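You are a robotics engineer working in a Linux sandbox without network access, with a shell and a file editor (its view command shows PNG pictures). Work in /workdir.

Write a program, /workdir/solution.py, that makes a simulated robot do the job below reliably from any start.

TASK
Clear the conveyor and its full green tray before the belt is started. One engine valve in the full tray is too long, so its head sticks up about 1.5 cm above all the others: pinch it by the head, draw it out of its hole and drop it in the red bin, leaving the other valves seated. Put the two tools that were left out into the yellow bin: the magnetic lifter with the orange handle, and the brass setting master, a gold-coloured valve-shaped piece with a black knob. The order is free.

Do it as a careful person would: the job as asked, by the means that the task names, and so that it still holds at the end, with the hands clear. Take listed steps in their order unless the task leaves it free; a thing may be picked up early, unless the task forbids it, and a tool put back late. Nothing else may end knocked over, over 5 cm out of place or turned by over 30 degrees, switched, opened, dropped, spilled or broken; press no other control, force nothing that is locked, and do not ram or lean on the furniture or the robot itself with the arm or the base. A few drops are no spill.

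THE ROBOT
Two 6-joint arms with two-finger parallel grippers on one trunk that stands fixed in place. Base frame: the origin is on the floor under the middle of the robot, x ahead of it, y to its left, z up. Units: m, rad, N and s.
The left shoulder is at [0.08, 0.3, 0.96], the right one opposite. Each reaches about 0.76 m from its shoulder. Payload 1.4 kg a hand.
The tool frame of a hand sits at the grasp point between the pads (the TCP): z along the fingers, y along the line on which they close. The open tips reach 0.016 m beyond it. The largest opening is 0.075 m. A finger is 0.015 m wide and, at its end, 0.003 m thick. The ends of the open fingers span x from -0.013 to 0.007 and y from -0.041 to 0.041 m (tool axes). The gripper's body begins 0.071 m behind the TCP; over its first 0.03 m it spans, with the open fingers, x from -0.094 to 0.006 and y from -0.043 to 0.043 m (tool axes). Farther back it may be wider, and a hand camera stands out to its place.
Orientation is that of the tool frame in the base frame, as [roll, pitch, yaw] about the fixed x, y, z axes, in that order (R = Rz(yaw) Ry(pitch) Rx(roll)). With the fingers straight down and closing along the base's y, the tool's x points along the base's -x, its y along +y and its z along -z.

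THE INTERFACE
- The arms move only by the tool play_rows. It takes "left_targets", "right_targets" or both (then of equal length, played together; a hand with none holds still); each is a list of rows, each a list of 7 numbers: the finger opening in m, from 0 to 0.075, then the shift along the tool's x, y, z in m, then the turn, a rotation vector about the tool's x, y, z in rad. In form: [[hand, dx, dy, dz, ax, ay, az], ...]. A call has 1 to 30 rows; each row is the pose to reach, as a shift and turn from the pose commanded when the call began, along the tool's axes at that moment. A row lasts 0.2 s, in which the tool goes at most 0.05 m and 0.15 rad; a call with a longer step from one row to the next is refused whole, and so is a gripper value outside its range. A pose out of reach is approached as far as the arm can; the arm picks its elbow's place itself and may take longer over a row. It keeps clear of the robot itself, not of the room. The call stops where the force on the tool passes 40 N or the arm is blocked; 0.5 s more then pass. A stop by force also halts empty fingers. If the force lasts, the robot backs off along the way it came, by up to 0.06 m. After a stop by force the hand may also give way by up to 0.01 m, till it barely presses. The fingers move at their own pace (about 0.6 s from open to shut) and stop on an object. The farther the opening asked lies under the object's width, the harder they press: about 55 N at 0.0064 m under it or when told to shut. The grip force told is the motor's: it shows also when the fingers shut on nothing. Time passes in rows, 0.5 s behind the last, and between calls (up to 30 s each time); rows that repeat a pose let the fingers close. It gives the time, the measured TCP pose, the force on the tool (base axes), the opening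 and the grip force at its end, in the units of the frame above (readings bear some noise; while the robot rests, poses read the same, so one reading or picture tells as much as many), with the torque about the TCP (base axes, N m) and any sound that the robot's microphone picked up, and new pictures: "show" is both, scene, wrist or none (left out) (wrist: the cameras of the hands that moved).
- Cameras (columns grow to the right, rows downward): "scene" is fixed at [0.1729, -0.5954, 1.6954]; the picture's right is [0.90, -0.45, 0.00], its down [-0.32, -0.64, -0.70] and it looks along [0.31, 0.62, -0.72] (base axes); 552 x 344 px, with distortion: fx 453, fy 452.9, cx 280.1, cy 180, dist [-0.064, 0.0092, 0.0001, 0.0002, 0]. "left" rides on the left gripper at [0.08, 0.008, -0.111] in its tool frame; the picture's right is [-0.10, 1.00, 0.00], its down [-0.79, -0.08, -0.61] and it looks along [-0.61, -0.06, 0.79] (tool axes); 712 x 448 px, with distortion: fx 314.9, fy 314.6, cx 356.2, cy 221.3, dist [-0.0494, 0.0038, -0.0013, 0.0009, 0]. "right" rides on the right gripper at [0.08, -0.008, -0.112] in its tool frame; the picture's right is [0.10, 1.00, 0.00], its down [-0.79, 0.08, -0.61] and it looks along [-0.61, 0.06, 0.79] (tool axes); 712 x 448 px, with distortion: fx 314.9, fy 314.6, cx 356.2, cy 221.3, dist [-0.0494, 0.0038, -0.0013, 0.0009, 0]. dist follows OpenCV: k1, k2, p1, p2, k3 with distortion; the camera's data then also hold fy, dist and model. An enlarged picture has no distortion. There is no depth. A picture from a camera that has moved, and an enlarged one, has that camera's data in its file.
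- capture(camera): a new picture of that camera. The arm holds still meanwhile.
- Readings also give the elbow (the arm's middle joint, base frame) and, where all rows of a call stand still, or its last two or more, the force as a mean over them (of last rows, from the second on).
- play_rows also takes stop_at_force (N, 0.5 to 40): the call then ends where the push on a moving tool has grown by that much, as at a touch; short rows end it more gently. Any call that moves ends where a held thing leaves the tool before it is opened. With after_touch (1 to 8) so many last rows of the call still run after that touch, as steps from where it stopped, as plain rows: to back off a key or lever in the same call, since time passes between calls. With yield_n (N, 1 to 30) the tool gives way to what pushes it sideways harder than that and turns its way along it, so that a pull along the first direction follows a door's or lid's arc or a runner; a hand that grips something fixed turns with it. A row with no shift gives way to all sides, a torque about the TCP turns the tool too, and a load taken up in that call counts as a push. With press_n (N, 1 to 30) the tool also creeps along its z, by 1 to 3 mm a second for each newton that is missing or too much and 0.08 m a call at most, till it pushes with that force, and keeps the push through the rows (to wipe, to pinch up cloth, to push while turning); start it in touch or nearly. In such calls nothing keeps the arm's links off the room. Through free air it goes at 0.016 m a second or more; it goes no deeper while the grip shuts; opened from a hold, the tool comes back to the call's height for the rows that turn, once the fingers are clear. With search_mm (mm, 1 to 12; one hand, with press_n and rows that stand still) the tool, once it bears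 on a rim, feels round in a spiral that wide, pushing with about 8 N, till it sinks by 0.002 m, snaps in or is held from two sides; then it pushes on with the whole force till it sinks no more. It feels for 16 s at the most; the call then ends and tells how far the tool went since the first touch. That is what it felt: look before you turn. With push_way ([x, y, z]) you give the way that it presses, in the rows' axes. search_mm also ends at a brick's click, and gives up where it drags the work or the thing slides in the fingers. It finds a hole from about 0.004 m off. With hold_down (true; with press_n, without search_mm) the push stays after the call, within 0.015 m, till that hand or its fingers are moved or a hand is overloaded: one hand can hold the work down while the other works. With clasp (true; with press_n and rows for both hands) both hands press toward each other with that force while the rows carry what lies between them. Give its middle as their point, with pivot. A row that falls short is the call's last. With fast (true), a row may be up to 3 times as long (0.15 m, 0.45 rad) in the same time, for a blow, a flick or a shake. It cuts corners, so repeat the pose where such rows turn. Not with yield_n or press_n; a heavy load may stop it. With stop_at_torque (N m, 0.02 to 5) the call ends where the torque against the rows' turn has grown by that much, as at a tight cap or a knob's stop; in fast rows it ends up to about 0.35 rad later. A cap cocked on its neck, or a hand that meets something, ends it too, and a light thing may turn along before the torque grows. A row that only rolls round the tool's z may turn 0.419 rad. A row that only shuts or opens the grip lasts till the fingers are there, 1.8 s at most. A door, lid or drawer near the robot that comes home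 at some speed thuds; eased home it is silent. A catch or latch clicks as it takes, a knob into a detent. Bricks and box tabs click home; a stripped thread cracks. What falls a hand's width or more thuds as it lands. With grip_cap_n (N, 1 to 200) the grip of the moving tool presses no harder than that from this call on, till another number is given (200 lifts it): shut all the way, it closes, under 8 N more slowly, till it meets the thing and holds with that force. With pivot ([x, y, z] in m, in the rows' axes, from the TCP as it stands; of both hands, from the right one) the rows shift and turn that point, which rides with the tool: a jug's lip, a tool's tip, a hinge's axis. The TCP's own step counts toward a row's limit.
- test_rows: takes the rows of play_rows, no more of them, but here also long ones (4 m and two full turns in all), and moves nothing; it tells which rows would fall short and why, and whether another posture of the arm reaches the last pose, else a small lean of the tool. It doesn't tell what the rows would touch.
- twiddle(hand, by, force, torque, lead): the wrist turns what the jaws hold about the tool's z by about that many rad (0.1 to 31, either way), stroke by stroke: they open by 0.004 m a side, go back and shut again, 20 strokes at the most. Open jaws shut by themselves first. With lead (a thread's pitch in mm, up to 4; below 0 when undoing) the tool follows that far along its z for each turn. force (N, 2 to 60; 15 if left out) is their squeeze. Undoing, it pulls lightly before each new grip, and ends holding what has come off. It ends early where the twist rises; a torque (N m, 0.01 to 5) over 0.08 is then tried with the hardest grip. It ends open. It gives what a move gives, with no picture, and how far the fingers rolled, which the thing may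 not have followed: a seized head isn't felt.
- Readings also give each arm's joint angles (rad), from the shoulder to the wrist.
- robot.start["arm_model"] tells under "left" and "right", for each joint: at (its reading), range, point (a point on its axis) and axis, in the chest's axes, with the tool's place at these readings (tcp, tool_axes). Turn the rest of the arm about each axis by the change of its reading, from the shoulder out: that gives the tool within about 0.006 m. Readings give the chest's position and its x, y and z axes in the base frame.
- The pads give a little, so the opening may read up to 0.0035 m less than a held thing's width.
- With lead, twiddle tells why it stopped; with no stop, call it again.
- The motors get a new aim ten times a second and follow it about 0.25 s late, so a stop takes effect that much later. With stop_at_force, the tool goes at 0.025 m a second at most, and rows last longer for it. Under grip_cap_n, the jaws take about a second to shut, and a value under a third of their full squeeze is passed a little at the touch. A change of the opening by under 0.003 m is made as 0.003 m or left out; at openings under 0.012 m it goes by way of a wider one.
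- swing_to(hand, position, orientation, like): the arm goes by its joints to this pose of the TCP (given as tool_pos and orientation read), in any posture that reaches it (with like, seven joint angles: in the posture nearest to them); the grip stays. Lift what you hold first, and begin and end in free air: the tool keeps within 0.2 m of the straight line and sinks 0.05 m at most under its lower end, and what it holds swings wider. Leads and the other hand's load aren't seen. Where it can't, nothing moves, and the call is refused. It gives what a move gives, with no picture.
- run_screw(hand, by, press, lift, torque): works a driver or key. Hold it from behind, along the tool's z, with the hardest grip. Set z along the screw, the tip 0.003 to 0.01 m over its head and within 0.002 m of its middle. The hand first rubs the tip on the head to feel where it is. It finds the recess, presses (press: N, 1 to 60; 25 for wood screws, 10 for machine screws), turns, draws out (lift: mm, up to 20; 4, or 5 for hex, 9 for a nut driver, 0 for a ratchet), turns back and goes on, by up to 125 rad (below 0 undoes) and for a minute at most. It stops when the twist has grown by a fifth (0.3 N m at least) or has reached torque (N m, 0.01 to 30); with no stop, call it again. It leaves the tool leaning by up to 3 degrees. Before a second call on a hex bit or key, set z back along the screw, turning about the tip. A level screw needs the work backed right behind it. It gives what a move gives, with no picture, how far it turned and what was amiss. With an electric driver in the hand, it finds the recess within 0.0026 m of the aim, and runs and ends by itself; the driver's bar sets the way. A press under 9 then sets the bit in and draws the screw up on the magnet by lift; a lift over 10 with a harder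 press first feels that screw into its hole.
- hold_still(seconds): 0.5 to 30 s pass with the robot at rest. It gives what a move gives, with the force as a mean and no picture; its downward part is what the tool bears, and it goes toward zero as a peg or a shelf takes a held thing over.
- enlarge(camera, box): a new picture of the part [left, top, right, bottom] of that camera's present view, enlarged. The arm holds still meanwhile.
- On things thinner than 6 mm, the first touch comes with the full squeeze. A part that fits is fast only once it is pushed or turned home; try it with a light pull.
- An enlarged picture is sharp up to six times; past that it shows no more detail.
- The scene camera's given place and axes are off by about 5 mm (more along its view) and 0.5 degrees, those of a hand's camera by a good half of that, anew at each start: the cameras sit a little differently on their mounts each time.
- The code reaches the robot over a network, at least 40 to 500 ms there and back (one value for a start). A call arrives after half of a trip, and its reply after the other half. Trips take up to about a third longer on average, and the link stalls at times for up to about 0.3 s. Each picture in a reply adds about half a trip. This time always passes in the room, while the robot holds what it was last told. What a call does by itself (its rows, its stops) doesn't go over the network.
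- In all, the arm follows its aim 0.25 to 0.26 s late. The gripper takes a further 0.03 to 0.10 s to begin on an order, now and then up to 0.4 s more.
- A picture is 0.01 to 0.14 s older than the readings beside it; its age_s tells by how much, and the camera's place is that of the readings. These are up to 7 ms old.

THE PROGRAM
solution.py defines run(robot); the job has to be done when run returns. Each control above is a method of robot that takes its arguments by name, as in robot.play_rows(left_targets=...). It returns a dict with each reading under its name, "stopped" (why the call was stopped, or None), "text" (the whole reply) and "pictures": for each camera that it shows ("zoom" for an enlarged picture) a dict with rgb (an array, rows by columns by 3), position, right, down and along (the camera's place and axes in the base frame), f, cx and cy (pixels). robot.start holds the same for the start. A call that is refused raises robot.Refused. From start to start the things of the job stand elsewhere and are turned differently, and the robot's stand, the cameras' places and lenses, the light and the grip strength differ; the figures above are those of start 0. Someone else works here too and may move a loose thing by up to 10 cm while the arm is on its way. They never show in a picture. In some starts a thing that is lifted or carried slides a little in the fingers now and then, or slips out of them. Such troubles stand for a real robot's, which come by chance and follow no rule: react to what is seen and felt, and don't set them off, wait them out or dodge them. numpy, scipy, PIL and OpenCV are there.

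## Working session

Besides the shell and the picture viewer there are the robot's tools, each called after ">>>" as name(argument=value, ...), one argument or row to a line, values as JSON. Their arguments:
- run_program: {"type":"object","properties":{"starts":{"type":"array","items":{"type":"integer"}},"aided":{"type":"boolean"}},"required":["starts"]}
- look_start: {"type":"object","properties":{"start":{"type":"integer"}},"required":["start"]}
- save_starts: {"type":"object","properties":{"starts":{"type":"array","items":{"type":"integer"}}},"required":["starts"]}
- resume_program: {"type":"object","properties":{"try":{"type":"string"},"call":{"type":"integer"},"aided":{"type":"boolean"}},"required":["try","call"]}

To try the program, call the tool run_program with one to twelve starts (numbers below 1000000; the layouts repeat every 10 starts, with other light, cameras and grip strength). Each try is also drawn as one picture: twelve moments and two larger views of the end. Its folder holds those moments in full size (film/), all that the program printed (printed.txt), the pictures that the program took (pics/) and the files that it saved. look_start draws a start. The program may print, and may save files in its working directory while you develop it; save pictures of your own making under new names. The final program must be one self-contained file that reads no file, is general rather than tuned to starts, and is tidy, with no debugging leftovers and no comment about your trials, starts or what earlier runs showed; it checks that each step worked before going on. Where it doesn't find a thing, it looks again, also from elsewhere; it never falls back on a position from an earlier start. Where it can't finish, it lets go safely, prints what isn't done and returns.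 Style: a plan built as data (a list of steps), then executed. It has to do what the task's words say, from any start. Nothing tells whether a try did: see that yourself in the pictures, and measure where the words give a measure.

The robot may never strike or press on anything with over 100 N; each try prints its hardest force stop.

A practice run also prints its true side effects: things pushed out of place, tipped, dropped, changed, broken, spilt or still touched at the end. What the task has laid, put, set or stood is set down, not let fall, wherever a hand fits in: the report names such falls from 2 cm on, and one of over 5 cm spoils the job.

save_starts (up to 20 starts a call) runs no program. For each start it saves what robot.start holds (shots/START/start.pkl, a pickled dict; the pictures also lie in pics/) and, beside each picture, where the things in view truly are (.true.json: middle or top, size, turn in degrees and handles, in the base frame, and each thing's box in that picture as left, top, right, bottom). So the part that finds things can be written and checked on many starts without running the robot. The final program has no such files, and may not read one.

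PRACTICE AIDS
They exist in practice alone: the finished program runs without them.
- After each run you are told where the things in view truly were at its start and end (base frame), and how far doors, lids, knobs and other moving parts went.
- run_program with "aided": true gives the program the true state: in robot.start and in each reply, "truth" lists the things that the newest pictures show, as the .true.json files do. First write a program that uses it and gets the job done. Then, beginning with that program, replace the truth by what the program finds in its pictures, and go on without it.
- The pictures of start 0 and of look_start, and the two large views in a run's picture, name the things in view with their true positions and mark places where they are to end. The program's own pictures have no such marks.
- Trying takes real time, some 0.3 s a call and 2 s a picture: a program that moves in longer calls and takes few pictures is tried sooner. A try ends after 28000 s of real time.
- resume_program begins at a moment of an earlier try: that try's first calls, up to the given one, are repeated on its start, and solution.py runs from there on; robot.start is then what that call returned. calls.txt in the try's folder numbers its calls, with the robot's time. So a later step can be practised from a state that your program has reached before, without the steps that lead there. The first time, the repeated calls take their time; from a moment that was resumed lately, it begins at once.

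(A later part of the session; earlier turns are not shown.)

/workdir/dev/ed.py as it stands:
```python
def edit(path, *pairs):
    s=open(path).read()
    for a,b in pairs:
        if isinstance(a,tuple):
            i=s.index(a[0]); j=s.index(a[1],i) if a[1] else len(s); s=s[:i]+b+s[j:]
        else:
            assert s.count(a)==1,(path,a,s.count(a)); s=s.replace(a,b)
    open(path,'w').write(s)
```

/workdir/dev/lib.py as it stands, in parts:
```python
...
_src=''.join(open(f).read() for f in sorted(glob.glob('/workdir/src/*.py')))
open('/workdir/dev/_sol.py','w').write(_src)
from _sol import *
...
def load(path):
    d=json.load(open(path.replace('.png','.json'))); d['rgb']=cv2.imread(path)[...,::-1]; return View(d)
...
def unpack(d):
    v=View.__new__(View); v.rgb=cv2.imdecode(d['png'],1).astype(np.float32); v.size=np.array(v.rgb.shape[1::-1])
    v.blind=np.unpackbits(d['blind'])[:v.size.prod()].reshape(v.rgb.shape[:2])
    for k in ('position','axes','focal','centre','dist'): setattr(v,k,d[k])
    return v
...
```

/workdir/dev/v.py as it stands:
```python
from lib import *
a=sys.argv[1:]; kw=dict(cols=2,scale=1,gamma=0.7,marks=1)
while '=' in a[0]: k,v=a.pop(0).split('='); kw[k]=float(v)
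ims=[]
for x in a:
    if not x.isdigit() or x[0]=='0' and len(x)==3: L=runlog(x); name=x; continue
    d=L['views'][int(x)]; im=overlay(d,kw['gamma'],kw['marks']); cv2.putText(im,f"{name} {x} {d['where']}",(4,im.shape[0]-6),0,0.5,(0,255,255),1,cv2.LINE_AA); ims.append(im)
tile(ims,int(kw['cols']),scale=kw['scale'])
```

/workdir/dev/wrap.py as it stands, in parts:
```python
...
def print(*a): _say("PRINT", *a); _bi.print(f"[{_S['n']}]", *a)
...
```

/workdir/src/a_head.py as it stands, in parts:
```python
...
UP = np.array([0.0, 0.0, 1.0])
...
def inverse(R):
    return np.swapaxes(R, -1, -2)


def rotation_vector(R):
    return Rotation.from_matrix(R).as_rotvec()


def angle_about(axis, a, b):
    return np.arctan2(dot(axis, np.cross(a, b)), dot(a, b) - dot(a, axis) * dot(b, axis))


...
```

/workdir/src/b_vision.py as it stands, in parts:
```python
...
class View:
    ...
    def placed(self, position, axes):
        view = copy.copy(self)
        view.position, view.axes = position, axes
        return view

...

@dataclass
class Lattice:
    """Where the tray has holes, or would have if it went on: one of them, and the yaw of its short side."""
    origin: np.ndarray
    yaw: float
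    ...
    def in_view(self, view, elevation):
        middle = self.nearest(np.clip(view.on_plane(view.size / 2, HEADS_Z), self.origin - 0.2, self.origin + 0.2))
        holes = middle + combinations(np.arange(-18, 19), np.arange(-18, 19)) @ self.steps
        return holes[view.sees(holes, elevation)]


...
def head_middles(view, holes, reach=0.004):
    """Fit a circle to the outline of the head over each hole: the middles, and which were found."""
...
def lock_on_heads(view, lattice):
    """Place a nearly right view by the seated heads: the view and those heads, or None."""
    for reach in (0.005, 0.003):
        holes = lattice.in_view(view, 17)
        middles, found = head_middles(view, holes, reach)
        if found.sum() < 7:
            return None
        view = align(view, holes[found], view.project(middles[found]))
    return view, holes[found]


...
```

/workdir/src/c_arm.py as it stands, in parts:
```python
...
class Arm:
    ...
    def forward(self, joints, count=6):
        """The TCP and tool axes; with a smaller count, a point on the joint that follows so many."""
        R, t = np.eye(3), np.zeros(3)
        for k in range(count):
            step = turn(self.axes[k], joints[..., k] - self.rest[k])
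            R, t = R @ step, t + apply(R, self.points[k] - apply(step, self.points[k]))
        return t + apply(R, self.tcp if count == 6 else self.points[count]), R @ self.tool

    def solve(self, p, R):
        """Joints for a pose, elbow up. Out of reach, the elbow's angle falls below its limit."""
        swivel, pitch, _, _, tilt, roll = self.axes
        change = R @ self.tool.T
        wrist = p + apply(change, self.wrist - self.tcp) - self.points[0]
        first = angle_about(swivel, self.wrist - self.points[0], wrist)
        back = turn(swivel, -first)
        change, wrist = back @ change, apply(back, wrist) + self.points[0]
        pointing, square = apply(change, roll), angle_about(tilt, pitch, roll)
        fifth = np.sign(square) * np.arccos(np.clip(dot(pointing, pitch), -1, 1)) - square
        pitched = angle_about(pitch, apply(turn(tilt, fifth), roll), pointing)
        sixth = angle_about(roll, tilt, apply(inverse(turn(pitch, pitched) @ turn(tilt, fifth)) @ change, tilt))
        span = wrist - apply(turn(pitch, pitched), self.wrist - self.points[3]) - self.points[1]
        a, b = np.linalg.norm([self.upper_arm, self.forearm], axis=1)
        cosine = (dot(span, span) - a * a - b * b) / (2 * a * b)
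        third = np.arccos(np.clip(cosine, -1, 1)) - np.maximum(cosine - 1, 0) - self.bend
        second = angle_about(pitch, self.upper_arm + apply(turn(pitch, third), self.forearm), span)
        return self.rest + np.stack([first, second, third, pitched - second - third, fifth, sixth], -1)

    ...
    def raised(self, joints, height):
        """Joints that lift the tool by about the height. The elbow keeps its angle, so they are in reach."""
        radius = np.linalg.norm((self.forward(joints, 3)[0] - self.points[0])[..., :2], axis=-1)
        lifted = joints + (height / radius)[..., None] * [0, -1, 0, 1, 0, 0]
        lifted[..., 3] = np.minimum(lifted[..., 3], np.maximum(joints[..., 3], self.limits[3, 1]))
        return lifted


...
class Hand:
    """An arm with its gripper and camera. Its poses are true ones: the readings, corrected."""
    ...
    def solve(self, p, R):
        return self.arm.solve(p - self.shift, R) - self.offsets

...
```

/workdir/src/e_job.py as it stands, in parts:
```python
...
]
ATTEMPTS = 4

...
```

```bash
cd /workdir/runs; grep -v "fit_bin\|fit_rod" 012_start3/dbg.txt | cut -c1-200 | sed -n 1,190p
```

```text
[  0    0.0]   truth long engine valve [0.582, -0.188, 0.881] -180.0 1
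[  0    0.0]   truth reject bin [0.488, 0.179, 0.835] -90.0 0
[  0    0.0]   truth brass setting master [0.468, 0.318, 0.814] 180.0 84
[  0    0.0]   truth rework bin [0.616, 0.138, 0.835] -92.0 0
[  0    0.0]   truth magnetic lifter [0.59, 0.377, 0.814] 180.0 90
[  1    0.0] view 0 find_tray>tray_views  
[  1    0.0] lock (96, array([-3.1, -1.1,  2.7]), array([ 0.03, -0.22, -0.1 ]))
[  1    0.0] miscount [0. 0. 0.]
[  3    6.5] view 1 calibrate>look_at [ 0.399 -0.07   1.062] 0.0749
[  3    6.5] lock (81, array([ 0.5, -0. , -0.5]), array([-0.08, -0.02, -0.05]))
[  3    6.5] offsets [ 0.03 -0.03 -0.04 -1.54  0.84 -2.15] [-10.4  -3.5  -0.6] misfit 0.02
[  5   12.9] view 2 calibrate>look_at [ 0.4393 -0.048   1.0575] 0.0749
[  5   12.9] lock (91, array([-0.6, -0.3, -0.8]), array([-0.07, -0.15,  0.07]))
[  5   12.9] offsets [-0.04  0.08  0.01 -1.62  0.94 -2.07] [-11.4  -2.6   0.5] misfit 0.42
[  7   21.5] view 3 calibrate>look_at [ 0.3957 -0.0928  1.0463] 0.0749
[  7   21.5] lock (81, array([-0.9, -0.5, -0.3]), array([ 0.05, -0.25,  0.09]))
[  7   21.5] offsets [-0.24  0.34  0.08 -1.87  0.81 -2.25] [-13.7  -3.7   2.4] misfit 0.51
[  7   21.5] camera_offset [-2.8  1.7  0.2]
[  7   21.5] offsets [-0.02 -0.24 -0.1  -1.07  0.91 -1.99] [-11.9  -4.4  -3.1] misfit 0.47
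[  7   21.5] miscount [0. 0. 0.]
[  8   21.5] view 4 survey  
[  9   21.5] view 5 survey>find_bins  
[ 11   34.8] view 6 survey>find_bins>outlooks [0.4914 0.1336 1.0277] 0.0749
[ 13   39.6] view 7 stow>find_rod>outlooks [0.4513 0.1185 0.9756] 0.0749
[ 15   45.7] view 8 stow>find_rod>outlooks [0.478  0.1515 0.984 ] 0.0749
[ 17   52.1] view 9 stow>find_rod>outlooks [0.4929 0.3191 0.969 ] 0.0749
[ 17   52.1] plan_grasp left [ 0.0685  0.0118 -0.0376 -0.1608 -1.      0.042 ] 4.4
[ 17   52.1] plan_release [-0.1282  0.3095 -1.4513 -0.0004 -0.0063 -0.0023] axis [0.25 0.97 0.  ] 2.35
[ 17   52.1] plan_grasp left [ 0.0662  0.0104  0.0047 -0.1043  1.      0.0404] 2.61
[ 17   52.1] plan_release [-0.2647  0.3431  1.5552 -0.0004 -0.0164  0.0034] axis [ 0.25  0.97 -0.01] 2.63
[ 18   65.1] grip 0.0404 -> 0.04 0.1
[ 20   68.3] settle 1 calls err [ 0.9 -1.3  0.9] 0.4 F [-7.5 -1.1 -0.5]
[ 21   69.2] view 10 stow>pick [0.5689 0.3842 0.8918] 0.04
[ 22   71.7] settle 1 calls err [-1.1  0.6  0.9] 0.8 F [-6.4 -0.7  1.2]
[ 23   72.6] view 11 stow>pick [0.5751 0.3874 0.8491] 0.04
[ 25   75.5] settle 2 calls err [ 0.5  0.6 -1.8] 0.2 F [-12.4  -2.   -0.2]
[ 26   76.4] view 12 stow>pick [0.5843 0.3876 0.823 ] 0.04
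[ 27   78.6] grip 0 -> 0.0195 51.8
[ 28   80.8]   truth magnetic lifter [0.586, 0.37, 0.814] -174.0 90
[ 28   80.8] STOPPED stopped in row 4 (left hand): the held thing left the tool; the commanded pose is now the measured one
[ 28   80.8] PRINT put the lifter into the yellow bin: the magnetic lifter slipped out of the fingers
[ 31   85.8] view 13 stow>find_rod>outlooks [0.5387 0.3482 0.9802] 0.0
[ 31   85.8] plan_grasp left [ 0.055   0.0111 -0.0341 -0.1085 -1.      0.048 ] 3.36
[ 31   85.8] plan_release [-0.2091  0.3312 -1.4632 -0.0004 -0.0115 -0.0035] axis [0.32 0.95 0.  ] 2.23
[ 31   85.8] plan_grasp left [ 0.0697  0.0107  0.0051 -0.0987  1.      0.0471] 2.55
[ 31   85.8] plan_release [-0.1721  0.3436  1.582  -0.0005 -0.0129 -0.003 ] axis [ 0.18  0.98 -0.  ] 2.59
[ 32  100.1] grip 0.0471 -> 0.047 0.1
[ 34  103.7] settle 1 calls err [ 0.2 -0.2 -0.8] 0.2 F [-11.9  -1.   -2.1]
[ 35  104.6] view 14 stow>pick [0.5621 0.3816 0.8907] 0.047
[ 36  106.9] settle 1 calls err [1.1 0.3 2.7] 0.8 F [-5.9 -0.2  1.4]
[ 37  107.9] view 15 stow>pick [0.5713 0.3813 0.8511] 0.047
[ 43  114.5] settle 6 calls err [ 0.   0.4 -1.2] 0.2 F [-8.4  0.  -0.3]
[ 44  115.4] view 16 stow>pick [0.5782 0.3822 0.8235] 0.047
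[ 45  117.4]   truth magnetic lifter [0.589, 0.37, 0.814] -174.0 90
[ 45  117.4] grip 0 -> 0.0195 52.3
[ 46  118.9]   truth magnetic lifter [0.572, 0.369, 0.856] -174.0 90
[ 47  119.9] view 17 stow>pick [0.563  0.3807 0.868 ] 0.0195
[ 47  119.9] load [-0.0106  0.      0.0124] [ 0.9994 -0.0035 -0.0359] world [0.5651 0.3702 0.8556]
[ 47  119.9] plan_release [-0.254   0.3465  1.5016 -0.0003 -0.0163 -0.0021] axis [0.17 0.98 0.01] 2.58
[ 48  125.8]   truth magnetic lifter [0.608, 0.153, 0.91] 169.0 92
[ 49  126.9]   truth magnetic lifter [0.609, 0.153, 0.902] 169.0 91
[ 49  126.9] settle 1 calls err [ 0.8 -1.   3.9] 0.6 F [ 0.9 -0.2  0.3]
[ 50  127.8] view 18 stow>put [0.602  0.1645 0.9129] 0.0195
[ 50  127.8] load [-0.0108  0.0003  0.0116] [ 0.9987  0.0019 -0.0512] world [0.6042 0.1529 0.9024]
[ 51  132.4]   truth magnetic lifter [0.631, 0.146, 0.822] 170.0 91
[ 51  132.4] settle 1 calls err [-1.2  1.8 -0.6] 1.0 F [-3.   1.4  0.9]
[ 52  133.3] view 19 stow>put [0.6249 0.157  0.8334] 0.0195
[ 53  137.4]   truth magnetic lifter [0.632, 0.146, 0.818] 169.0 90
[ 53  137.4] grip 0.0295 -> 0.0294 0.1
[ 56  143.2] view 20 stow>find_rod>outlooks [0.5665 0.1301 0.9656] 0.0294
[ 58  149.5] view 21 stow>find_rod>outlooks [0.5248 0.1262 0.9875] 0.0294
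[ 58  149.5] plan_grasp left [ 0.068   0.0073  0.078  -0.0157 -1.      0.0302] 0.87
[ 58  149.5] plan_release [-0.4403  0.2181 -1.9308 -0.0015  0.0134  0.0022] axis [0.07 1.   0.  ] 3.69
[ 58  149.5] plan_grasp left [ 0.0755  0.0071 -0.1924  0.0095  1.      0.0325] 1.53
[ 58  149.5] plan_release [-0.6865  0.2898  1.0216  0.0021  0.0118  0.002 ] axis [0.11 0.99 0.04] 3.95
[ 59  163.7] grip 0.0325 -> 0.0323 0.1
[ 61  167.8] settle 1 calls err [ 0.9 -1.3 -0.1] 0.2 F [ 6.8 -0.3 -1.5]
[ 62  168.7] view 22 stow>pick [0.4424 0.3325 0.8878] 0.0323
[ 64  171.8] settle 2 calls err [0.3 0.7 1.8] 0.6 F [-5.6  0.5  0.7]
[ 65  172.8] view 23 stow>pick [0.4538 0.3335 0.8483] 0.0323
[ 68  176.4] settle 3 calls err [ 0.1 -0.2 -1.1] 0.2 F [-4.4  0.8 -0.2]
[ 69  177.3] view 24 stow>pick [0.4615 0.3323 0.822 ] 0.0323
[ 70  179.3] grip 0 -> 0.0042 52.0
[ 71  181.2]   truth brass setting master [0.456, 0.315, 0.814] 174.0 83
[ 71  181.2] STOPPED stopped in row 4 (left hand): the held thing left the tool; the commanded pose is now the measured one
[ 71  181.2] PRINT put the master into the yellow bin: the brass setting master slipped out of the fingers
[ 74  186.0] view 25 stow>find_rod>outlooks [0.4035 0.2944 0.9774] 0.0
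[ 74  186.0] plan_grasp left [ 0.076   0.0067  0.0452 -0.0233 -1.      0.0266] 3.55
[ 74  186.0] plan_release [-0.0901  0.1944 -1.6174 -0.0021  0.0076  0.0001] axis [0.04 1.   0.04] 2.77
[ 74  186.0] plan_grasp left [ 0.0792  0.0069 -0.1007  0.014   1.      0.0277] 3.9
[ 74  186.0] plan_release [-0.5559  0.2532  1.1609 -0.0001  0.008  -0.0002] axis [ 0.13  0.99 -0.  ] 2.68
[ 75  197.6] grip 0.0277 -> 0.0282 0.1
[ 77  200.6] settle 1 calls err [-0.7 -0.1 -1.9] 0.3 F [-7.1 -1.1 -1.7]
[ 78  201.5] view 26 stow>pick [0.4295 0.3337 0.8865] 0.0282
[ 80  204.6] settle 2 calls err [ 0.3 -0.5 -0.8] 0.3 F [1.3 0.1 0.8]
[ 81  205.6] view 27 stow>pick [0.4452 0.3331 0.8454] 0.0282
[ 83  208.4] settle 2 calls err [0.2 0.5 0.2] 0.4 F [2.1 0.  1.7]
[ 84  209.3] view 28 stow>pick [0.4526 0.3332 0.8236] 0.0282
[ 85  211.5]   truth brass setting master [0.453, 0.315, 0.814] 172.0 84
[ 85  211.5] grip 0 -> 0.0042 52.2
[ 86  213.4]   truth brass setting master [0.445, 0.306, 0.814] 172.0 83
[ 86  213.4] STOPPED stopped in row 4 (left hand): the held thing left the tool; the commanded pose is now the measured one
[ 86  213.4] PRINT put the master into the yellow bin: the brass setting master slipped out of the fingers
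[ 89  217.9] view 29 stow>find_rod>outlooks [0.3871 0.2936 0.9795] 0.0
[ 89  217.9] plan_grasp left [ 0.08    0.0081  0.098   0.1654 -1.      0.0176] 8.7
[ 89  217.9] plan_release [ 0.0328  0.1817 -1.5213 -0.0025  0.0089 -0.0001] axis [-0.    0.99  0.11] 3.26
[ 89  217.9] plan_grasp left [ 0.08    0.0075 -0.1561  0.1684  1.      0.0176] 9.58
[ 89  217.9] plan_release [-0.6554  0.26    1.0617  0.0002  0.0081  0.0001] axis [0.13 0.99 0.03] 2.59
[ 90  230.1] grip 0.0176 -> 0.0179 0.1
[ 92  233.3] settle 1 calls err [-0.2  0.5 -0.1] 0.4 F [-6.4 -0.2 -1.2]
[ 93  234.2] view 30 stow>pick [0.4211 0.327  0.8888] 0.0179
[ 95  237.4] settle 2 calls err [ 0.1 -0.6 -0.4] 0.6 F [ 0.3 -0.7  1. ]
[ 96  238.4] view 31 stow>pick [0.4339 0.3256 0.8471] 0.0179
[ 99  242.1] settle 3 calls err [ 0.8 -0.4 -0.2] 0.2 F [-0.5 -0.4 -0.2]
[100  243.0] view 32 stow>pick [0.4434 0.3241 0.8229] 0.0179
[101  245.0] grip 0 -> 0.0042 52.1
[102  246.5]   truth brass setting master [0.431, 0.306, 0.863] 174.0 84
[103  247.4] view 33 stow>pick [0.4285 0.3245 0.8723] 0.0042
[103  247.4] load [-0.0207  0.0001  0.0101] [ 0.9873 -0.002  -0.1589] world [0.4236 0.3038 0.8633]
[103  247.4] plan_release [-0.7089  0.2728  0.9907 -0.0018  0.0079  0.0003] axis [0.11 0.99 0.01] 2.5
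[104  254.0]   truth brass setting master [0.573, 0.158, 0.91] 174.0 89
[105  255.0]   truth brass setting master [0.581, 0.154, 0.904] 174.0 89
[105  255.0] settle 1 calls err [ 2.3 -0.8  2.4] 0.4 F [ 2.6 -0.5  1. ]
[106  255.9] view 34 stow>put [0.5757 0.1729 0.9115] 0.0042
[106  255.9] load [-0.0207  0.0001  0.0101] [ 0.9873 -0.002  -0.1589] world [0.5749 0.1508 0.9049]
[106  255.9] plan_release [-0.6884  0.2851  1.0086 -0.0007  0.0114  0.0003] axis [0.1  0.99 0.  ] 3.46
[107  261.2]   truth brass setting master [0.583, 0.152, 0.9] 175.0 89
[108  262.2]   truth brass setting master [0.582, 0.15, 0.9] 175.0 90
[108  262.2] settle 1 calls err [ 0.2 -0.2 -1.2] 0.4 F [-2.1  0.7  0.2]
[109  263.1] view 35 stow>put [0.5763 0.1678 0.9067] 0.0042
[109  263.1] load [-0.0207  0.0001  0.0101] [ 0.9873 -0.002  -0.1589] world [0.5757 0.1456 0.9002]
[110  267.4]   truth brass setting master [0.601, 0.144, 0.826] 175.0 90
[110  267.4] settle 1 calls err [-2.5  0.3 -0.3] 0.8 F [-9.4  3.2 -0.7]
[111  268.4] view 36 stow>put [0.5962 0.1609 0.8343] 0.0042
[112  272.3]   truth brass setting master [0.6, 0.141, 0.818] 176.0 83
[112  272.3] grip 0.0142 -> 0.0141 0.1
[115  278.4] view 37 stow>find_rod>outlooks [0.5494 0.1321 0.9732] 0.0141
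[119  292.9] view 38 calibrate>look_at [ 0.4263 -0.2943  1.0639] 0.0749
[119  292.9] lock (90, array([0.8, 0.5, 0.3]), array([-0.13,  0.14, -0.03]))
[119  292.9] offsets [ 0.02  0.21  0.15  6.88 -0.76 -0.14] [22.4  0.5 -3.8] misfit 0.09
[121  300.0] view 39 calibrate>look_at [ 0.4363 -0.3421  1.0637] 0.0749
[121  300.0] lock (72, array([-0.2,  1. , -0.2]), array([-0.18, -0.07, -0.06]))
[121  300.0] offsets [ 0.64 -0.16  0.02  7.56 -0.57  0.47] [27.7 -2.6 -6.5] misfit 0.68
[124  310.3] view 40 calibrate>look_at [ 0.4359 -0.2505  1.053 ] 0.0749
[124  310.3] lock (70, array([ 0.2,  1. , -0. ]), array([-0.16,  0.  , -0.09]))
[124  310.3] offsets [ 0.89 -0.41  0.05  7.79 -0.39  0.8 ] [28.  -4.8 -7.3] misfit 0.71
[124  310.3] camera_offset [1.1 3.6 0.6]
[124  310.3] offsets [ 0.34 -0.11  0.06  7.46 -0.44  0.14] [26.7 -3.3 -5. ] misfit 0.56
[124  310.3] miscount [0. 0. 0.]
[126  318.9] view 41 reject>find_long_valve>look_at [ 0.4761 -0.2463  1.0466] 0.0749
[126  318.9] lock (86, array([-1.8, -0.1, -0.6]), array([ 0.11, -0.13,  0.3 ]))
[126  318.9] holes 78 seated of 160 raised [ 0.581 -0.189]
[128  325.4] view 42 reject>find_long_valve>look_at [ 0.4501 -0.0902  1.0353] 0.0749
[128  325.4] lock (49, array([-1.7, -0.5,  4.7]), array([-0.28, -0.41, -0.22]))
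[128  325.4] holes 30 seated of 160 raised
[130  331.7] view 43 reject>find_long_valve>look_at [ 0.5664 -0.1379  1.0417] 0.0749
[130  331.7] lock None
[132  338.2] view 44 reject>find_long_valve>look_at [ 0.467  -0.4102  1.0241] 0.0749
[132  338.2] lock (52, array([ 1.6,  2.1, -1.9]), array([0.33, 0.72, 0.14]))
[132  338.2] holes 36 seated of 160 raised
[134  344.1] view 45 reject>find_long_valve>look_at [ 0.5689 -0.3688  1.0509] 0.0749
[134  344.1] lock (20, array([ 15.7, -10.9,  -4.2]), array([ 0.39,  0.44, -0.4 ]))
[134  344.1] holes 0 seated of 160 raised
[136  349.1] view 46 reject>find_long_valve>look_at [ 0.3771 -0.2364  1.0389] 0.0749
[136  349.1] lock (89, array([ 0.1, -2. , -0. ]), array([ 0.21, -0.29,  0.1 ]))
[136  349.1] holes 69 seated of 160 raised [ 0.581 -0.189]
[137  351.5] grip 0.044 -> 0.0442 0.1
[139  355.2] settle 1 calls err [2.3 1.  0.1] 0.4 F [-6.8 -1.9 -3.2]
[140  356.1] view 47 reject>draw [ 0.5763 -0.1876  0.9934] 0.0442
[140  356.1] lock (58, array([-2. ,  0.7, -1.4]), array([ 0.2 , -0.08,  0.04]))
[143  359.6] settle 3 calls err [ 0.1 -0.3 -2.2] 0.4 F [-0.4  0.1 -1.5]
[144  360.5] view 48 reject>draw [ 0.5758 -0.1901  0.9622] 0.0442
[144  360.5] lock (40, array([-1.8,  2. , -1.7]), array([ 0.2 , -0.1 ,  0.06]))
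[145  362.0]   truth green parts tray [0.547, -0.247, 0.881] 180.0 0
[146  362.9] settle 2 calls err [ 0.9 -0.3  0.8] 0.2 F [7.  2.3 0.8]
[147  363.8] view 49 reject>draw [ 0.5767 -0.1916  0.9456] 0.0442
[147  363.8] lock (28, array([-2. ,  2.3, -1. ]), array([ 0.23, -0.02,  0.04]))
[148  365.6] grip 0 -> 0.0259 52.3
[149  367.5]   truth long engine valve [0.58, -0.189, 0.909] -179.0 1
[150  369.4]   truth long engine valve [0.582, -0.188, 0.948] -179.0 0
[151  372.0]   truth long engine valve [0.577, -0.19, 0.981] -179.0 1
[152  373.5]   truth long engine valve [0.558, -0.194, 1.002] -179.0 2
[152  373.5] plan_release [ 1.3606  0.8212  1.6518  0.0151  0.0019 -0.    ] axis [ 0.4  -0.74  0.54] 6.12
[153  381.3]   truth long engine valve [0.471, 0.172, 0.935] -170.0 57
[154  382.3]   truth long engine valve [0.469, 0.178, 0.93] -169.0 57
[154  382.3] settle 1 calls err [-0.4  0.6 -0.8] 0.2 F [-10.6  -8.2  -2.7]
[155  383.2] view 50 reject>stow>put [0.4881 0.1333 0.9679] 0.0259
[155  383.2] load [ 0.0296 -0.0002  0.0585] [-0.5182 -0.0004 -0.8553] world [0.4684 0.183  0.9298]
[156  387.9]   truth long engine valve [0.485, 0.191, 0.858] -169.0 57
[156  387.9] settle 1 calls err [ 0.1 -0.   2.5] 0.2 F [-2.2 -1.8  1.2]
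```

```bash
cd /workdir/runs; for s in 4 6 1; do echo == $s; grep "PRINT\|STOPPED\|holes\|lock None\| view .*find_rod\|long engine\|fit_rod long" 012_start$s/dbg.txt | cut -c1-150; done; cd ../dev; python3 v.py cols=2 012_start3 4 29 43 45
```

```text
== 4
[  0    0.0]   truth long engine valve [0.582, -0.188, 0.881] -180.0 1
[ 14   38.9] view 7 stow>find_rod>outlooks [0.5603 0.3465 0.9889] 0.0749
[ 26   64.9] STOPPED stopped in row 4 (left hand): the held thing left the tool; the commanded pose is now the measured one
[ 26   64.9] PRINT put the lifter into the yellow bin: the magnetic lifter slipped out of the fingers
[ 32   76.2] view 13 stow>find_rod>outlooks [0.4572 0.1282 0.9822] 0.0
[ 34   82.0] view 14 stow>find_rod>outlooks [0.4827 0.1394 0.9843] 0.0
[ 36   89.2] view 15 stow>find_rod>outlooks [0.502  0.305  0.9737] 0.0
[ 63  149.9] view 23 stow>find_rod>outlooks [0.5698 0.142  0.9758] 0.0298
[ 65  156.4] view 24 stow>find_rod>outlooks [0.4415 0.2763 0.9839] 0.0298
[ 90  204.9] view 31 stow>find_rod>outlooks [0.557  0.1514 0.9807] 0.0141
[101  242.9] holes 74 seated of 160 raised [ 0.579 -0.197]
[103  248.7] holes 31 seated of 160 raised
[105  254.1] holes 30 seated of 160 raised [ 0.579 -0.197]
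[126  276.2]   truth long engine valve [0.58, -0.189, 0.896] 179.0 2
[127  278.0]   truth long engine valve [0.581, -0.189, 0.932] 179.0 2
[128  280.4]   truth long engine valve [0.577, -0.189, 0.992] 179.0 1
[129  281.8]   truth long engine valve [0.557, -0.194, 1.008] 179.0 2
[130  289.0]   truth long engine valve [0.472, 0.173, 0.932] -170.0 55
[131  290.0]   truth long engine valve [0.469, 0.177, 0.913] -169.0 56
[132  290.8] fit_rod long v [ 0.0345  0.0534 -0.0014 -2.2419  0.0187] 0.63
[133  297.0]   truth long engine valve [0.474, 0.185, 0.924] -168.0 57
[134  297.8]   truth long engine valve [0.472, 0.184, 0.921] -168.0 57
[135  298.5] fit_rod long v [ 0.0349  0.0547 -0.0009 -2.2219  0.0098] 0.5
[136  302.4]   truth long engine valve [0.48, 0.195, 0.847] -168.0 57
[137  303.3]   truth long engine valve [0.484, 0.197, 0.847] -168.0 57
[139  306.7]   truth long engine valve [0.483, 0.209, 0.817] 44.0 84
[142  312.5] view 44 reject>stow>find_rod>outlooks [0.4284 0.1467 0.9654] 0.0358
[142  312.5] fit_rod long v [ 0.4857  0.2105  0.824  -0.8054  0.102 ] 0.53
[142  312.5] fit_rod long v [ 0.6449  0.1838  0.8267 -1.9156  0.102 ] 0.27
[144  324.5] PRINT all done
== 6
[  0    0.0]   truth long engine valve [0.582, -0.238, 0.881] -180.0 1
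[ 13   39.0] view 7 stow>find_rod>outlooks [0.5628 0.3145 0.9869] 0.075
[ 35   90.5] view 14 stow>find_rod>outlooks [0.5717 0.1298 0.9726] 0.0297
[ 37   97.8] view 15 stow>find_rod>outlooks [0.4407 0.2448 0.9817] 0.0297
[ 59  153.5] view 22 stow>find_rod>outlooks [0.5525 0.1355 0.978 ] 0.0143
[ 70  192.6] holes 76 seated of 160 raised [ 0.589 -0.224]
[ 72  198.4] holes 36 seated of 160 raised
[ 74  204.4] holes 37 seated of 160 raised [ 0.589 -0.224]
[ 91  224.5]   truth long engine valve [0.58, -0.238, 0.905] -179.0 1
[ 92  226.3]   truth long engine valve [0.581, -0.238, 0.94] -179.0 1
[ 93  228.8]   truth long engine valve [0.581, -0.238, 0.984] -179.0 1
[ 94  230.2]   truth long engine valve [0.561, -0.241, 1.001] -179.0 2
[ 95  237.3]   truth long engine valve [0.469, 0.129, 0.935] -174.0 56
[ 96  238.4]   truth long engine valve [0.469, 0.131, 0.919] -174.0 57
[ 97  239.2] fit_rod long v [ 0.0342  0.0641 -0.0009 -2.1419  0.0067] 0.64
[ 98  244.6]   truth long engine valve [0.466, 0.132, 0.924] -170.0 59
[ 99  245.4]   truth long engine valve [0.469, 0.129, 0.924] -170.0 59
[100  246.3]   truth long engine valve [0.467, 0.128, 0.931] -169.0 59
[101  247.2] fit_rod long v [ 0.0351  0.0666 -0.0007 -2.0959  0.0041] 0.64
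[102  251.1]   truth long engine valve [0.483, 0.136, 0.869] -169.0 59
[103  251.9]   truth long engine valve [0.485, 0.136, 0.86] -169.0 59
[105  255.3]   truth long engine valve [0.48, 0.162, 0.817] 43.0 84
[108  261.9] view 35 reject>stow>find_rod>outlooks [0.4407 0.1246 0.9744] 0.0359
[108  261.9] fit_rod long v [ 0.4865  0.1804  0.8193 -0.8363  0.102 ] 0.61
[110  272.6] PRINT all done
== 1
[  0    0.0]   truth long engine valve [0.582, -0.288, 0.881] -180.0 1
[ 13   37.5] view 7 stow>find_rod>outlooks [0.4483 0.0548 0.9748] 0.075
[ 15   43.5] view 8 stow>find_rod>outlooks [0.4746 0.0591 0.9796] 0.075
[ 17   49.9] view 9 stow>find_rod>outlooks [0.4878 0.2209 0.967 ] 0.075
[ 44  102.8] view 16 stow>find_rod>outlooks [0.5679 0.1053 0.9748] 0.0296
[ 46  109.5] view 17 stow>find_rod>outlooks [0.5191 0.0986 0.9761] 0.0296
[ 59  141.0] STOPPED stopped in row 4 (left hand): the held thing left the tool; the commanded pose is now the measured one
[ 59  141.0] PRINT put the master into the yellow bin: the brass setting master slipped out of the fingers
[ 62  145.5] view 21 stow>find_rod>outlooks [0.4089 0.1968 0.9725] 0.0
[ 88  197.8] view 28 stow>find_rod>outlooks [0.5429 0.0804 0.9747] 0.0133
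[ 99  237.3] holes 71 seated of 160 raised [ 0.582 -0.291]
[101  243.2] holes 34 seated of 160 raised
[103  249.0] holes 44 seated of 160 raised [ 0.582 -0.291]
[110  257.1] lock None
[113  259.9] lock None
[115  263.2]   truth long engine valve [0.581, -0.288, 0.908] 177.0 2
[116  265.0]   truth long engine valve [0.582, -0.288, 0.941] 177.0 2
[117  267.4]   truth long engine valve [0.583, -0.288, 0.986] 177.0 1
[118  268.8]   truth long engine valve [0.562, -0.288, 1.003] 177.0 2
[119  276.3]   truth long engine valve [0.469, 0.079, 0.931] 149.0 59
[120  277.1]   truth long engine valve [0.467, 0.08, 0.924] 148.0 59
[121  277.9] fit_rod long v [ 0.0304  0.0548 -0.0011 -2.1632  0.0193] 0.72
[122  282.0]   truth long engine valve [0.489, 0.092, 0.85] 148.0 60
[124  285.4]   truth long engine valve [0.485, 0.101, 0.817] -174.0 84
[127  290.6] view 40 reject>stow>find_rod>outlooks [0.462  0.05   0.9858] 0.0359
[127  290.6] fit_rod long v [ 0.4877  0.1051  0.8198 -1.1944  0.102 ] 0.7
[127  290.6] fit_rod long v [ 0.643   0.1195  0.8188 -1.9025  0.102 ] 0.29
[128  300.8] PRINT all done
```

View /tmp/m.png

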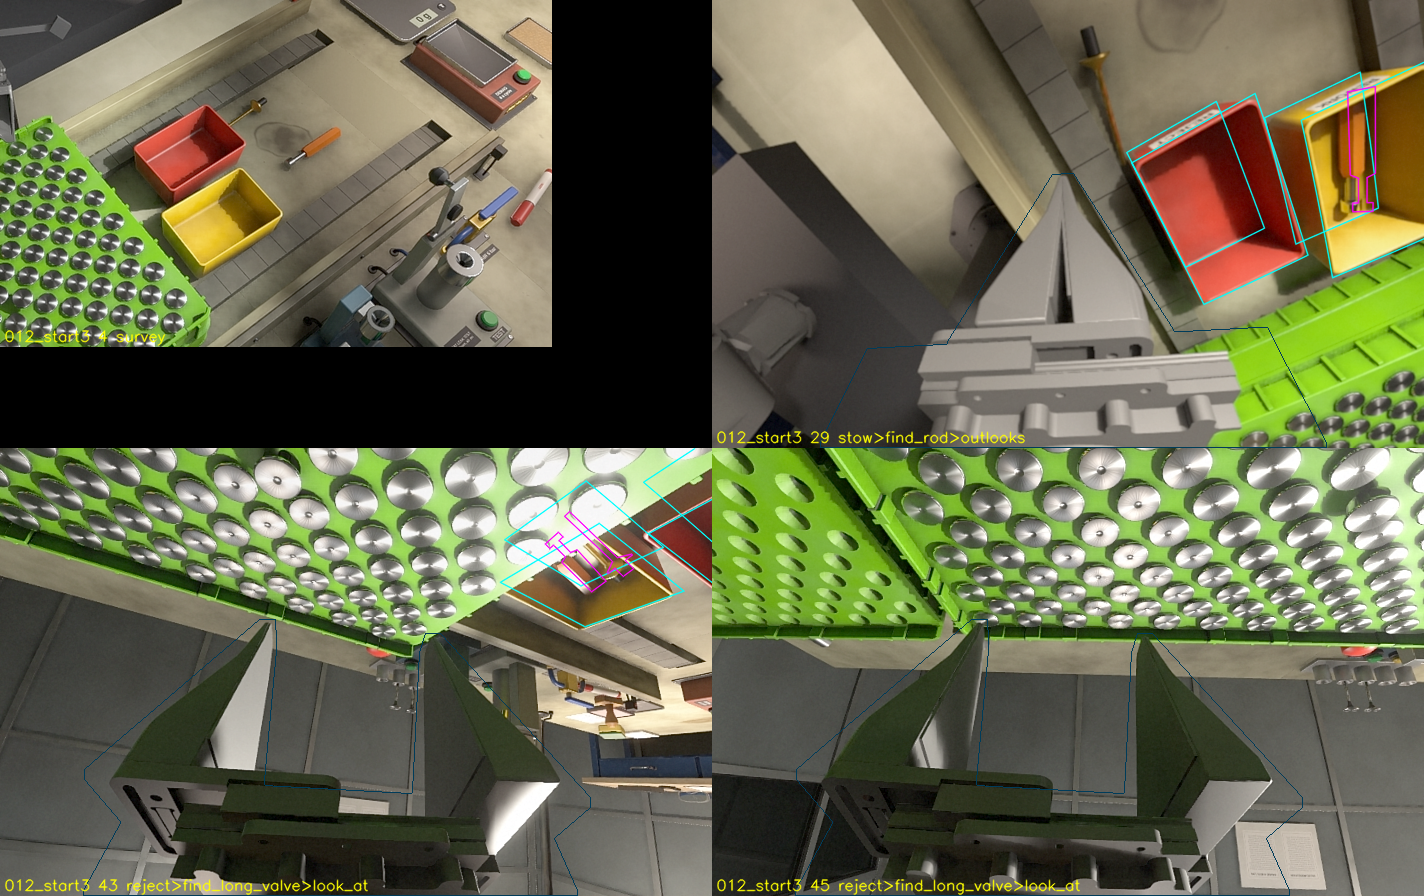

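```bash
cd /workdir/runs; grep -A3 "reject>draw" 012_start1/dbg.txt | cut -c1-150;  grep "offsets\|camera_off" 012_start1/dbg.txt | cut -c1-150; grep -B1 -A12 "view 4 " 012_start3/dbg.txt | cut -c1-150; cd ../dev; python3 v.py cols=2 marks=0 012_start1 35 36 37 012_start3 49
```

```text
[107  254.2] view 35 reject>draw [ 0.5737 -0.2919  0.9912] 0.044
[107  254.2] lock (53, array([-1. , -0.7, -3.6]), array([-0.06, -0.07, -0.11]))
[108  255.5]   truth green parts tray [0.547, -0.347, 0.881] 180.0 0
[109  256.3] settle 2 calls err [ 0.1 -0.2  1.6] 0.4 F [4.8 0.2 2.4]
[110  257.1] view 36 reject>draw [ 0.5758 -0.2903  0.9682] 0.044
[110  257.1] lock None
[112  259.2] settle 2 calls err [ 0.2 -0.4  1.1] 0.4 F [3.4 0.3 0.8]
[113  259.9] view 37 reject>draw [ 0.5759 -0.2903  0.9476] 0.044
[113  259.9] lock None
[114  261.4] grip 0 -> 0.0258 52.0
[115  263.2]   truth long engine valve [0.581, -0.288, 0.908] 177.0 2
[  3    7.6] offsets [ 0.13  0.14  0.02  0.88 -0.94 -6.27] [-19.2 -20.2  -3.8] misfit 0.08
[  5   13.6] offsets [ 0.11 -0.19 -0.07  1.29 -0.94 -6.32] [-19.6 -22.7  -5.6] misfit 0.48
[  7   21.2] offsets [-0.2  -0.29 -0.11  1.64 -1.05 -6.62] [-20.1 -25.6  -5.9] misfit 0.66
[  7   21.2] camera_offset [ 1.7  1.2 -1.8]
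[  7   21.2] offsets [-0.12 -0.05 -0.02  1.3  -1.   -6.51] [ 3.9 -3.  -4.5] misfit 0.52
[ 92  212.5] offsets [-0.02  0.   -0.01 -0.51 -0.97  1.8 ] [-0.4 -4.  -1.8] misfit 0.03
[ 94  219.0] offsets [-0.05  0.11  0.03 -0.68 -0.84  1.78] [-1.4 -4.1 -1.6] misfit 0.27
[ 97  229.1] offsets [-0.42  0.22  0.09 -0.6  -1.08  1.44] [-1.6 -1.9 -1.3] misfit 0.57
[ 97  229.1] camera_offset [-4.   1.7  5.3]
[ 97  229.1] offsets [-0.67 -0.51 -0.15  0.39 -1.13  1.15] [-1.3 -1.1 -1.6] misfit 0.51
[  7   21.5] miscount [0. 0. 0.]
[  8   21.5] view 4 survey  
[  8   21.5] fit_bin 0 [ 0.4826  0.1765  1.5764 -0.0006] 0.9
[  8   21.5] fit_bin 2 [ 0.6093  0.1355  1.5207 -0.0015] 0.87
[  8   21.5] fit_rod magnet [0.5871 0.3781 0.814  1.5635 0.    ] 0.38
[  8   21.5] fit_rod brass  [0.464  0.3145 0.8145 1.5543 0.108 ] 0.25
[  8   21.5] fit_rod brass  [ 0.5732  0.1233  0.817  -1.5341  0.108 ] 0.27
[  9   21.5] view 5 survey>find_bins  
[  9   21.5] fit_bin 0 [ 0.4826  0.177   1.581  -0.0009] 0.9
[  9   21.5] fit_bin 2 [ 0.6093  0.1355  1.5207 -0.0015] 0.87
[ 11   34.8] view 6 survey>find_bins>outlooks [0.4914 0.1336 1.0277] 0.0749
[ 11   34.8] fit_bin 0 [0.4857 0.1831 1.5849 0.0025] 0.9
[ 11   34.8] fit_bin 2 [ 0.6109  0.1396  1.5281 -0.0017] 0.63
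[ 13   39.6] view 7 stow>find_rod>outlooks [0.4513 0.1185 0.9756] 0.0749
```

View /tmp/m.png

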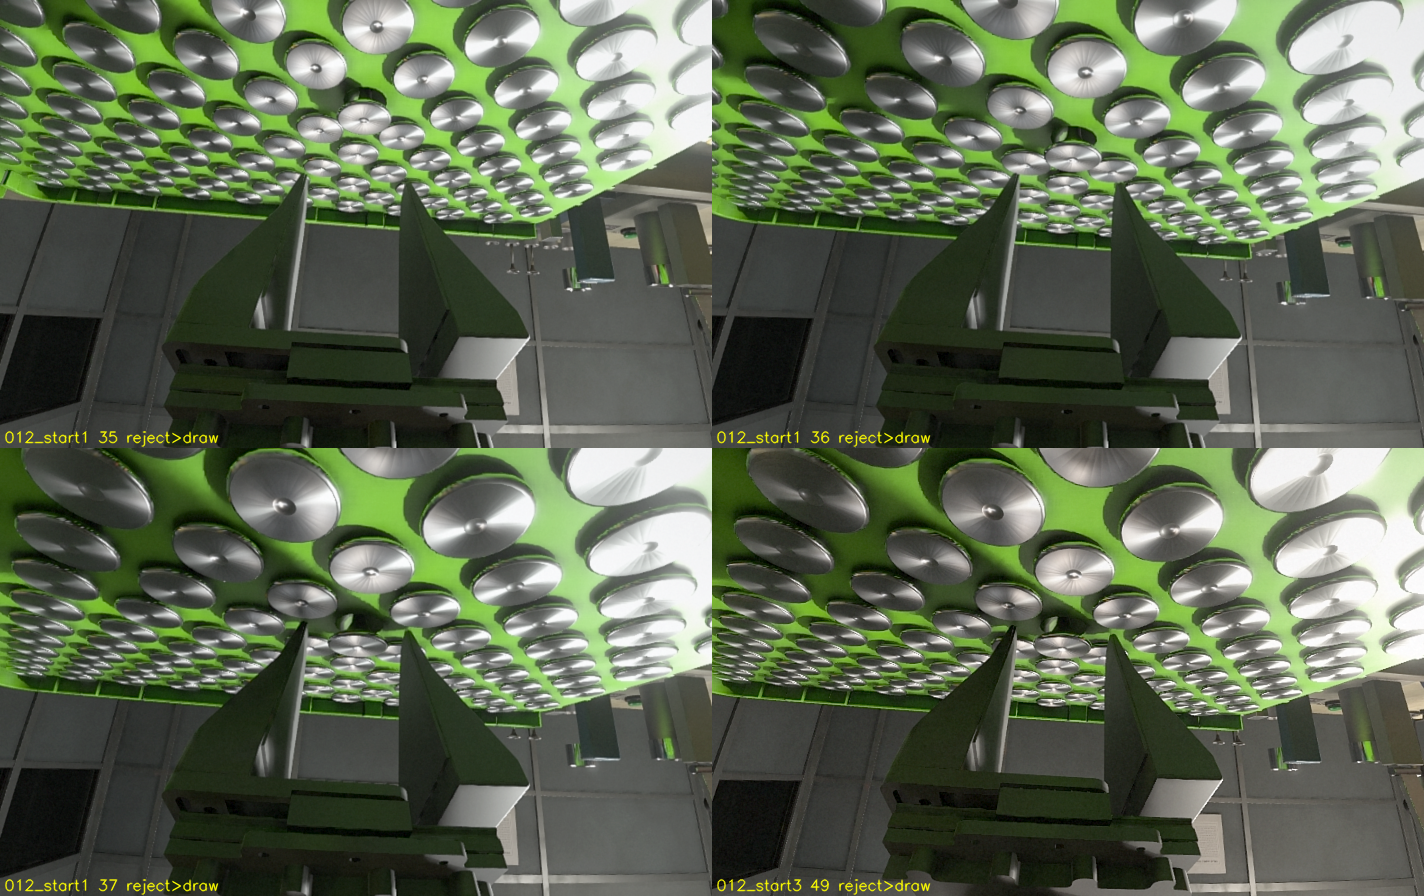

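```bash
cd /workdir; cp -r src /tmp/src_bak2; cd dev; cat > /tmp/e1.py <<'EOF'
import sys; sys.path.insert(0,'/workdir/dev')
from ed import edit
edit('/workdir/src/c_arm.py',
('''    def solve(self, p, R):
        """Joints for a pose, elbow up. Out of reach, the elbow's angle falls below its limit."""''',
'''    def solve(self, p, R, least_elbow=-np.inf):
        """Joints for a pose, elbow up. Out of reach, the elbow's angle falls below its limit or stops at the least."""'''),
('''        second = angle_about(pitch, self.upper_arm''','''        third = np.maximum(third, least_elbow - self.rest[2])
        second = angle_about(pitch, self.upper_arm'''),
(('        """Joints that lift the tool by about','\n\n@dataclass\nclass Load'),
'''        """Joints that lift the tool by about the height, as nearly straight up as the arm can."""
        p, R = self.forward(joints)
        low, high = np.minimum(self.limits[:, 0], joints), np.maximum(self.limits[:, 1], joints)
        return np.clip(self.solve(p + height * UP, R, low[..., 2]), low, high)
'''))
edit('/workdir/src/b_vision.py',
('''    for reach in (0.005, 0.003):
''','''    view = max((view.placed(view.position + rise * UP, view.axes) for rise in (0, -0.004, 0.004, -0.008, 0.008)),
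               key=lambda guess: head_middles(guess, lattice.in_view(guess, 17))[1].sum())
    for reach in (0.005, 0.003):
'''))
edit('/workdir/src/e_job.py',('ATTEMPTS = 4','ATTEMPTS = 6'))
EOF
python3 /tmp/e1.py; cat > t26.py <<'EOF'
from lib import *
st=pickle.load(open('/workdir/shots/3/start.pkl','rb'))
class R: start=st
for side in ('left','right'):
    h=Hand(R,side); a=h.arm
    rng=np.random.default_rng(0)
    J=rng.uniform(a.limits[:,0],a.limits[:,1],(20000,6)); p,Rr=a.forward(J)
    ok=(Rr[:,2,2]<-0.3)&(p[:,0]>0.3)&(p[:,2]>0.8)&(p[:,2]<1.1); J=J[ok];p=p[ok];Rr=Rr[ok]
    print(side,len(J),a.limits.T, 'identity err',np.percentile(np.abs(a.raised(J,0.0)-J).max(1),[50,99,100]))
    for hgt in (0.06,0.13,0.2):
        p2,R2=a.forward(a.raised(J,hgt)); d=p2-p
        print(hgt,'dz',np.percentile(d[:,2],[0,1,10,50,100]),'dxy',np.percentile(np.hypot(d[:,0],d[:,1]),[50,90,100]),'rot',np.percentile(np.linalg.norm(rotation_vector(inverse(Rr)@R2),axis=1),[50,90,100]))
import glob
for f in sorted(glob.glob('/workdir/runs/01[12]*/log.pkl')):
    L=pickle.load(open(f,'rb')); out=[]
    for k,d in enumerate(L['views']):
        if 'draw' in d['where'] or 'find_long' in d['where']:
            v=unpack(d['view']); t=time.time(); o=lock_on_heads(v,Lattice(d['cell']['origin'],d['cell']['yaw']))
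            out.append(f"{k}:"+('None' if not o else f"{len(o[1])}{((o[0].position-v.position)*1000).round().astype(int)}"))
    print(f[14:24],*out,round(time.time()-t,2))
EOF
python3 t26.py
```

```text
left 669 [[-2.513 -1.466  0.69  -1.346  0.225 -1.939]
 [ 2.949  1.989  2.984  1.346  2.917  1.939]] identity err [0. 0. 0.]
0.06 dz [0.033 0.043 0.057 0.06  0.089] dxy [0.    0.013 0.066] rot [0.   0.03 0.3 ]
0.13 dz [0.06  0.082 0.108 0.13  0.179] dxy [0.    0.043 0.109] rot [0.    0.255 0.548]
0.2 dz [0.081 0.113 0.148 0.2   0.259] dxy [0.01  0.069 0.181] rot [0.    0.397 0.795]
right 669 [[-2.513 -1.466  0.69  -1.346  0.225 -1.939]
 [ 2.949  1.989  2.984  1.346  2.917  1.939]] identity err [0. 0. 0.]
0.06 dz [0.033 0.043 0.057 0.06  0.089] dxy [0.    0.013 0.066] rot [0.   0.03 0.3 ]
0.13 dz [0.06  0.082 0.108 0.13  0.179] dxy [0.    0.043 0.109] rot [0.    0.255 0.548]
0.2 dz [0.081 0.113 0.148 0.2   0.259] dxy [0.01  0.069 0.181] rot [0.    0.398 0.795]
011_start2 29:90[ 0  1 -1] 30:60[-1  0 -2] 31:40[-1  2 -3] 32:25[-1  2 -2] 33:69[-2  1 -4] 1.23
011_start3 29:87[-2  0 -1] 30:58[-2 -1 -2] 31:39[-1  0 -1] 32:28[-2  0 -2] 33:69[-5  0 -6] 38:93[-2  0 -2] 39:48[-1 -1  3] 40:56[ 1  2 -2] 41:48[-5 -3 -4] 42:None 43:79[ 0 -2  0] 45:80[-1  0 -2] 46:49[-1 -1  4] 47:55[ 1  1 -2] 48:48[-6 -4 -4] 49:None 50:79[-1 -2  0] 0.95
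011_start4 29:86[ 0  1 -1] 30:47[ 1 -2 -2] 31:32[ 1 -3 -2] 32:17[ 1 -2 -3] 33:56[ 0  1 -4] 43:90[ 1  1 -1] 44:47[3 0 0] 45:54[ 0 -1  2] 46:44[ 1 -2 -4] 47:59[-1  1 -3] 48:77[1 0 0] 50:83[ 1  0 -1] 51:48[3 0 0] 52:52[ 0 -1  2] 53:42[ 1 -3 -3] 54:58[-1  0 -3] 55:81[2 0 0] 0.8
011_start6 29:85[ 0  0 -1] 30:51[ 2 -2  1] 31:47[0 0 2] 32:50[ 0 -2 -3] 33:57[ 0 -1 -3] 34:41[ 0 -2 -3] 35:24[ 0 -2 -3] 36:65[ 1 -2 -3] 41:90[ 0  1 -1] 42:51[ 2 -3  1] 43:49[-1  1  2] 44:52[ 1 -2 -3] 45:52[-1  1 -3] 46:80[0 0 0] 0.69
012_start1 32:87[ 0  1 -1] 33:50[ 1 -2  1] 34:55[ 0  0 -3] 35:56[-1 -1 -3] 36:40[-1 -2 -3] 37:24[-1 -1 -3] 0.19
012_start3 41:86[-2  0 -1] 42:49[-1 -1  5] 43:49[-5 -1 -4] 44:51[ 1  3 -2] 45:59[-5  1 -6] 46:91[ 0 -2  0] 47:58[-2  1 -1] 48:41[-2  2 -1] 49:28[-2  2 -1] 0.26
012_start4 35:87[ 0  1 -2] 36:48[ 2  0 -1] 37:48[ 0 -1 -4] 38:52[ 1 -1 -4] 39:32[ 1 -1 -3] 40:16[ 1 -2 -3] 0.25
012_start6 26:86[ 0  0 -1] 27:54[ 2 -2  1] 28:52[ 0 -1 -2] 29:54[ 0 -1 -3] 30:42[ 0 -1 -3] 31:19[ 0 -2 -2] 0.3
```

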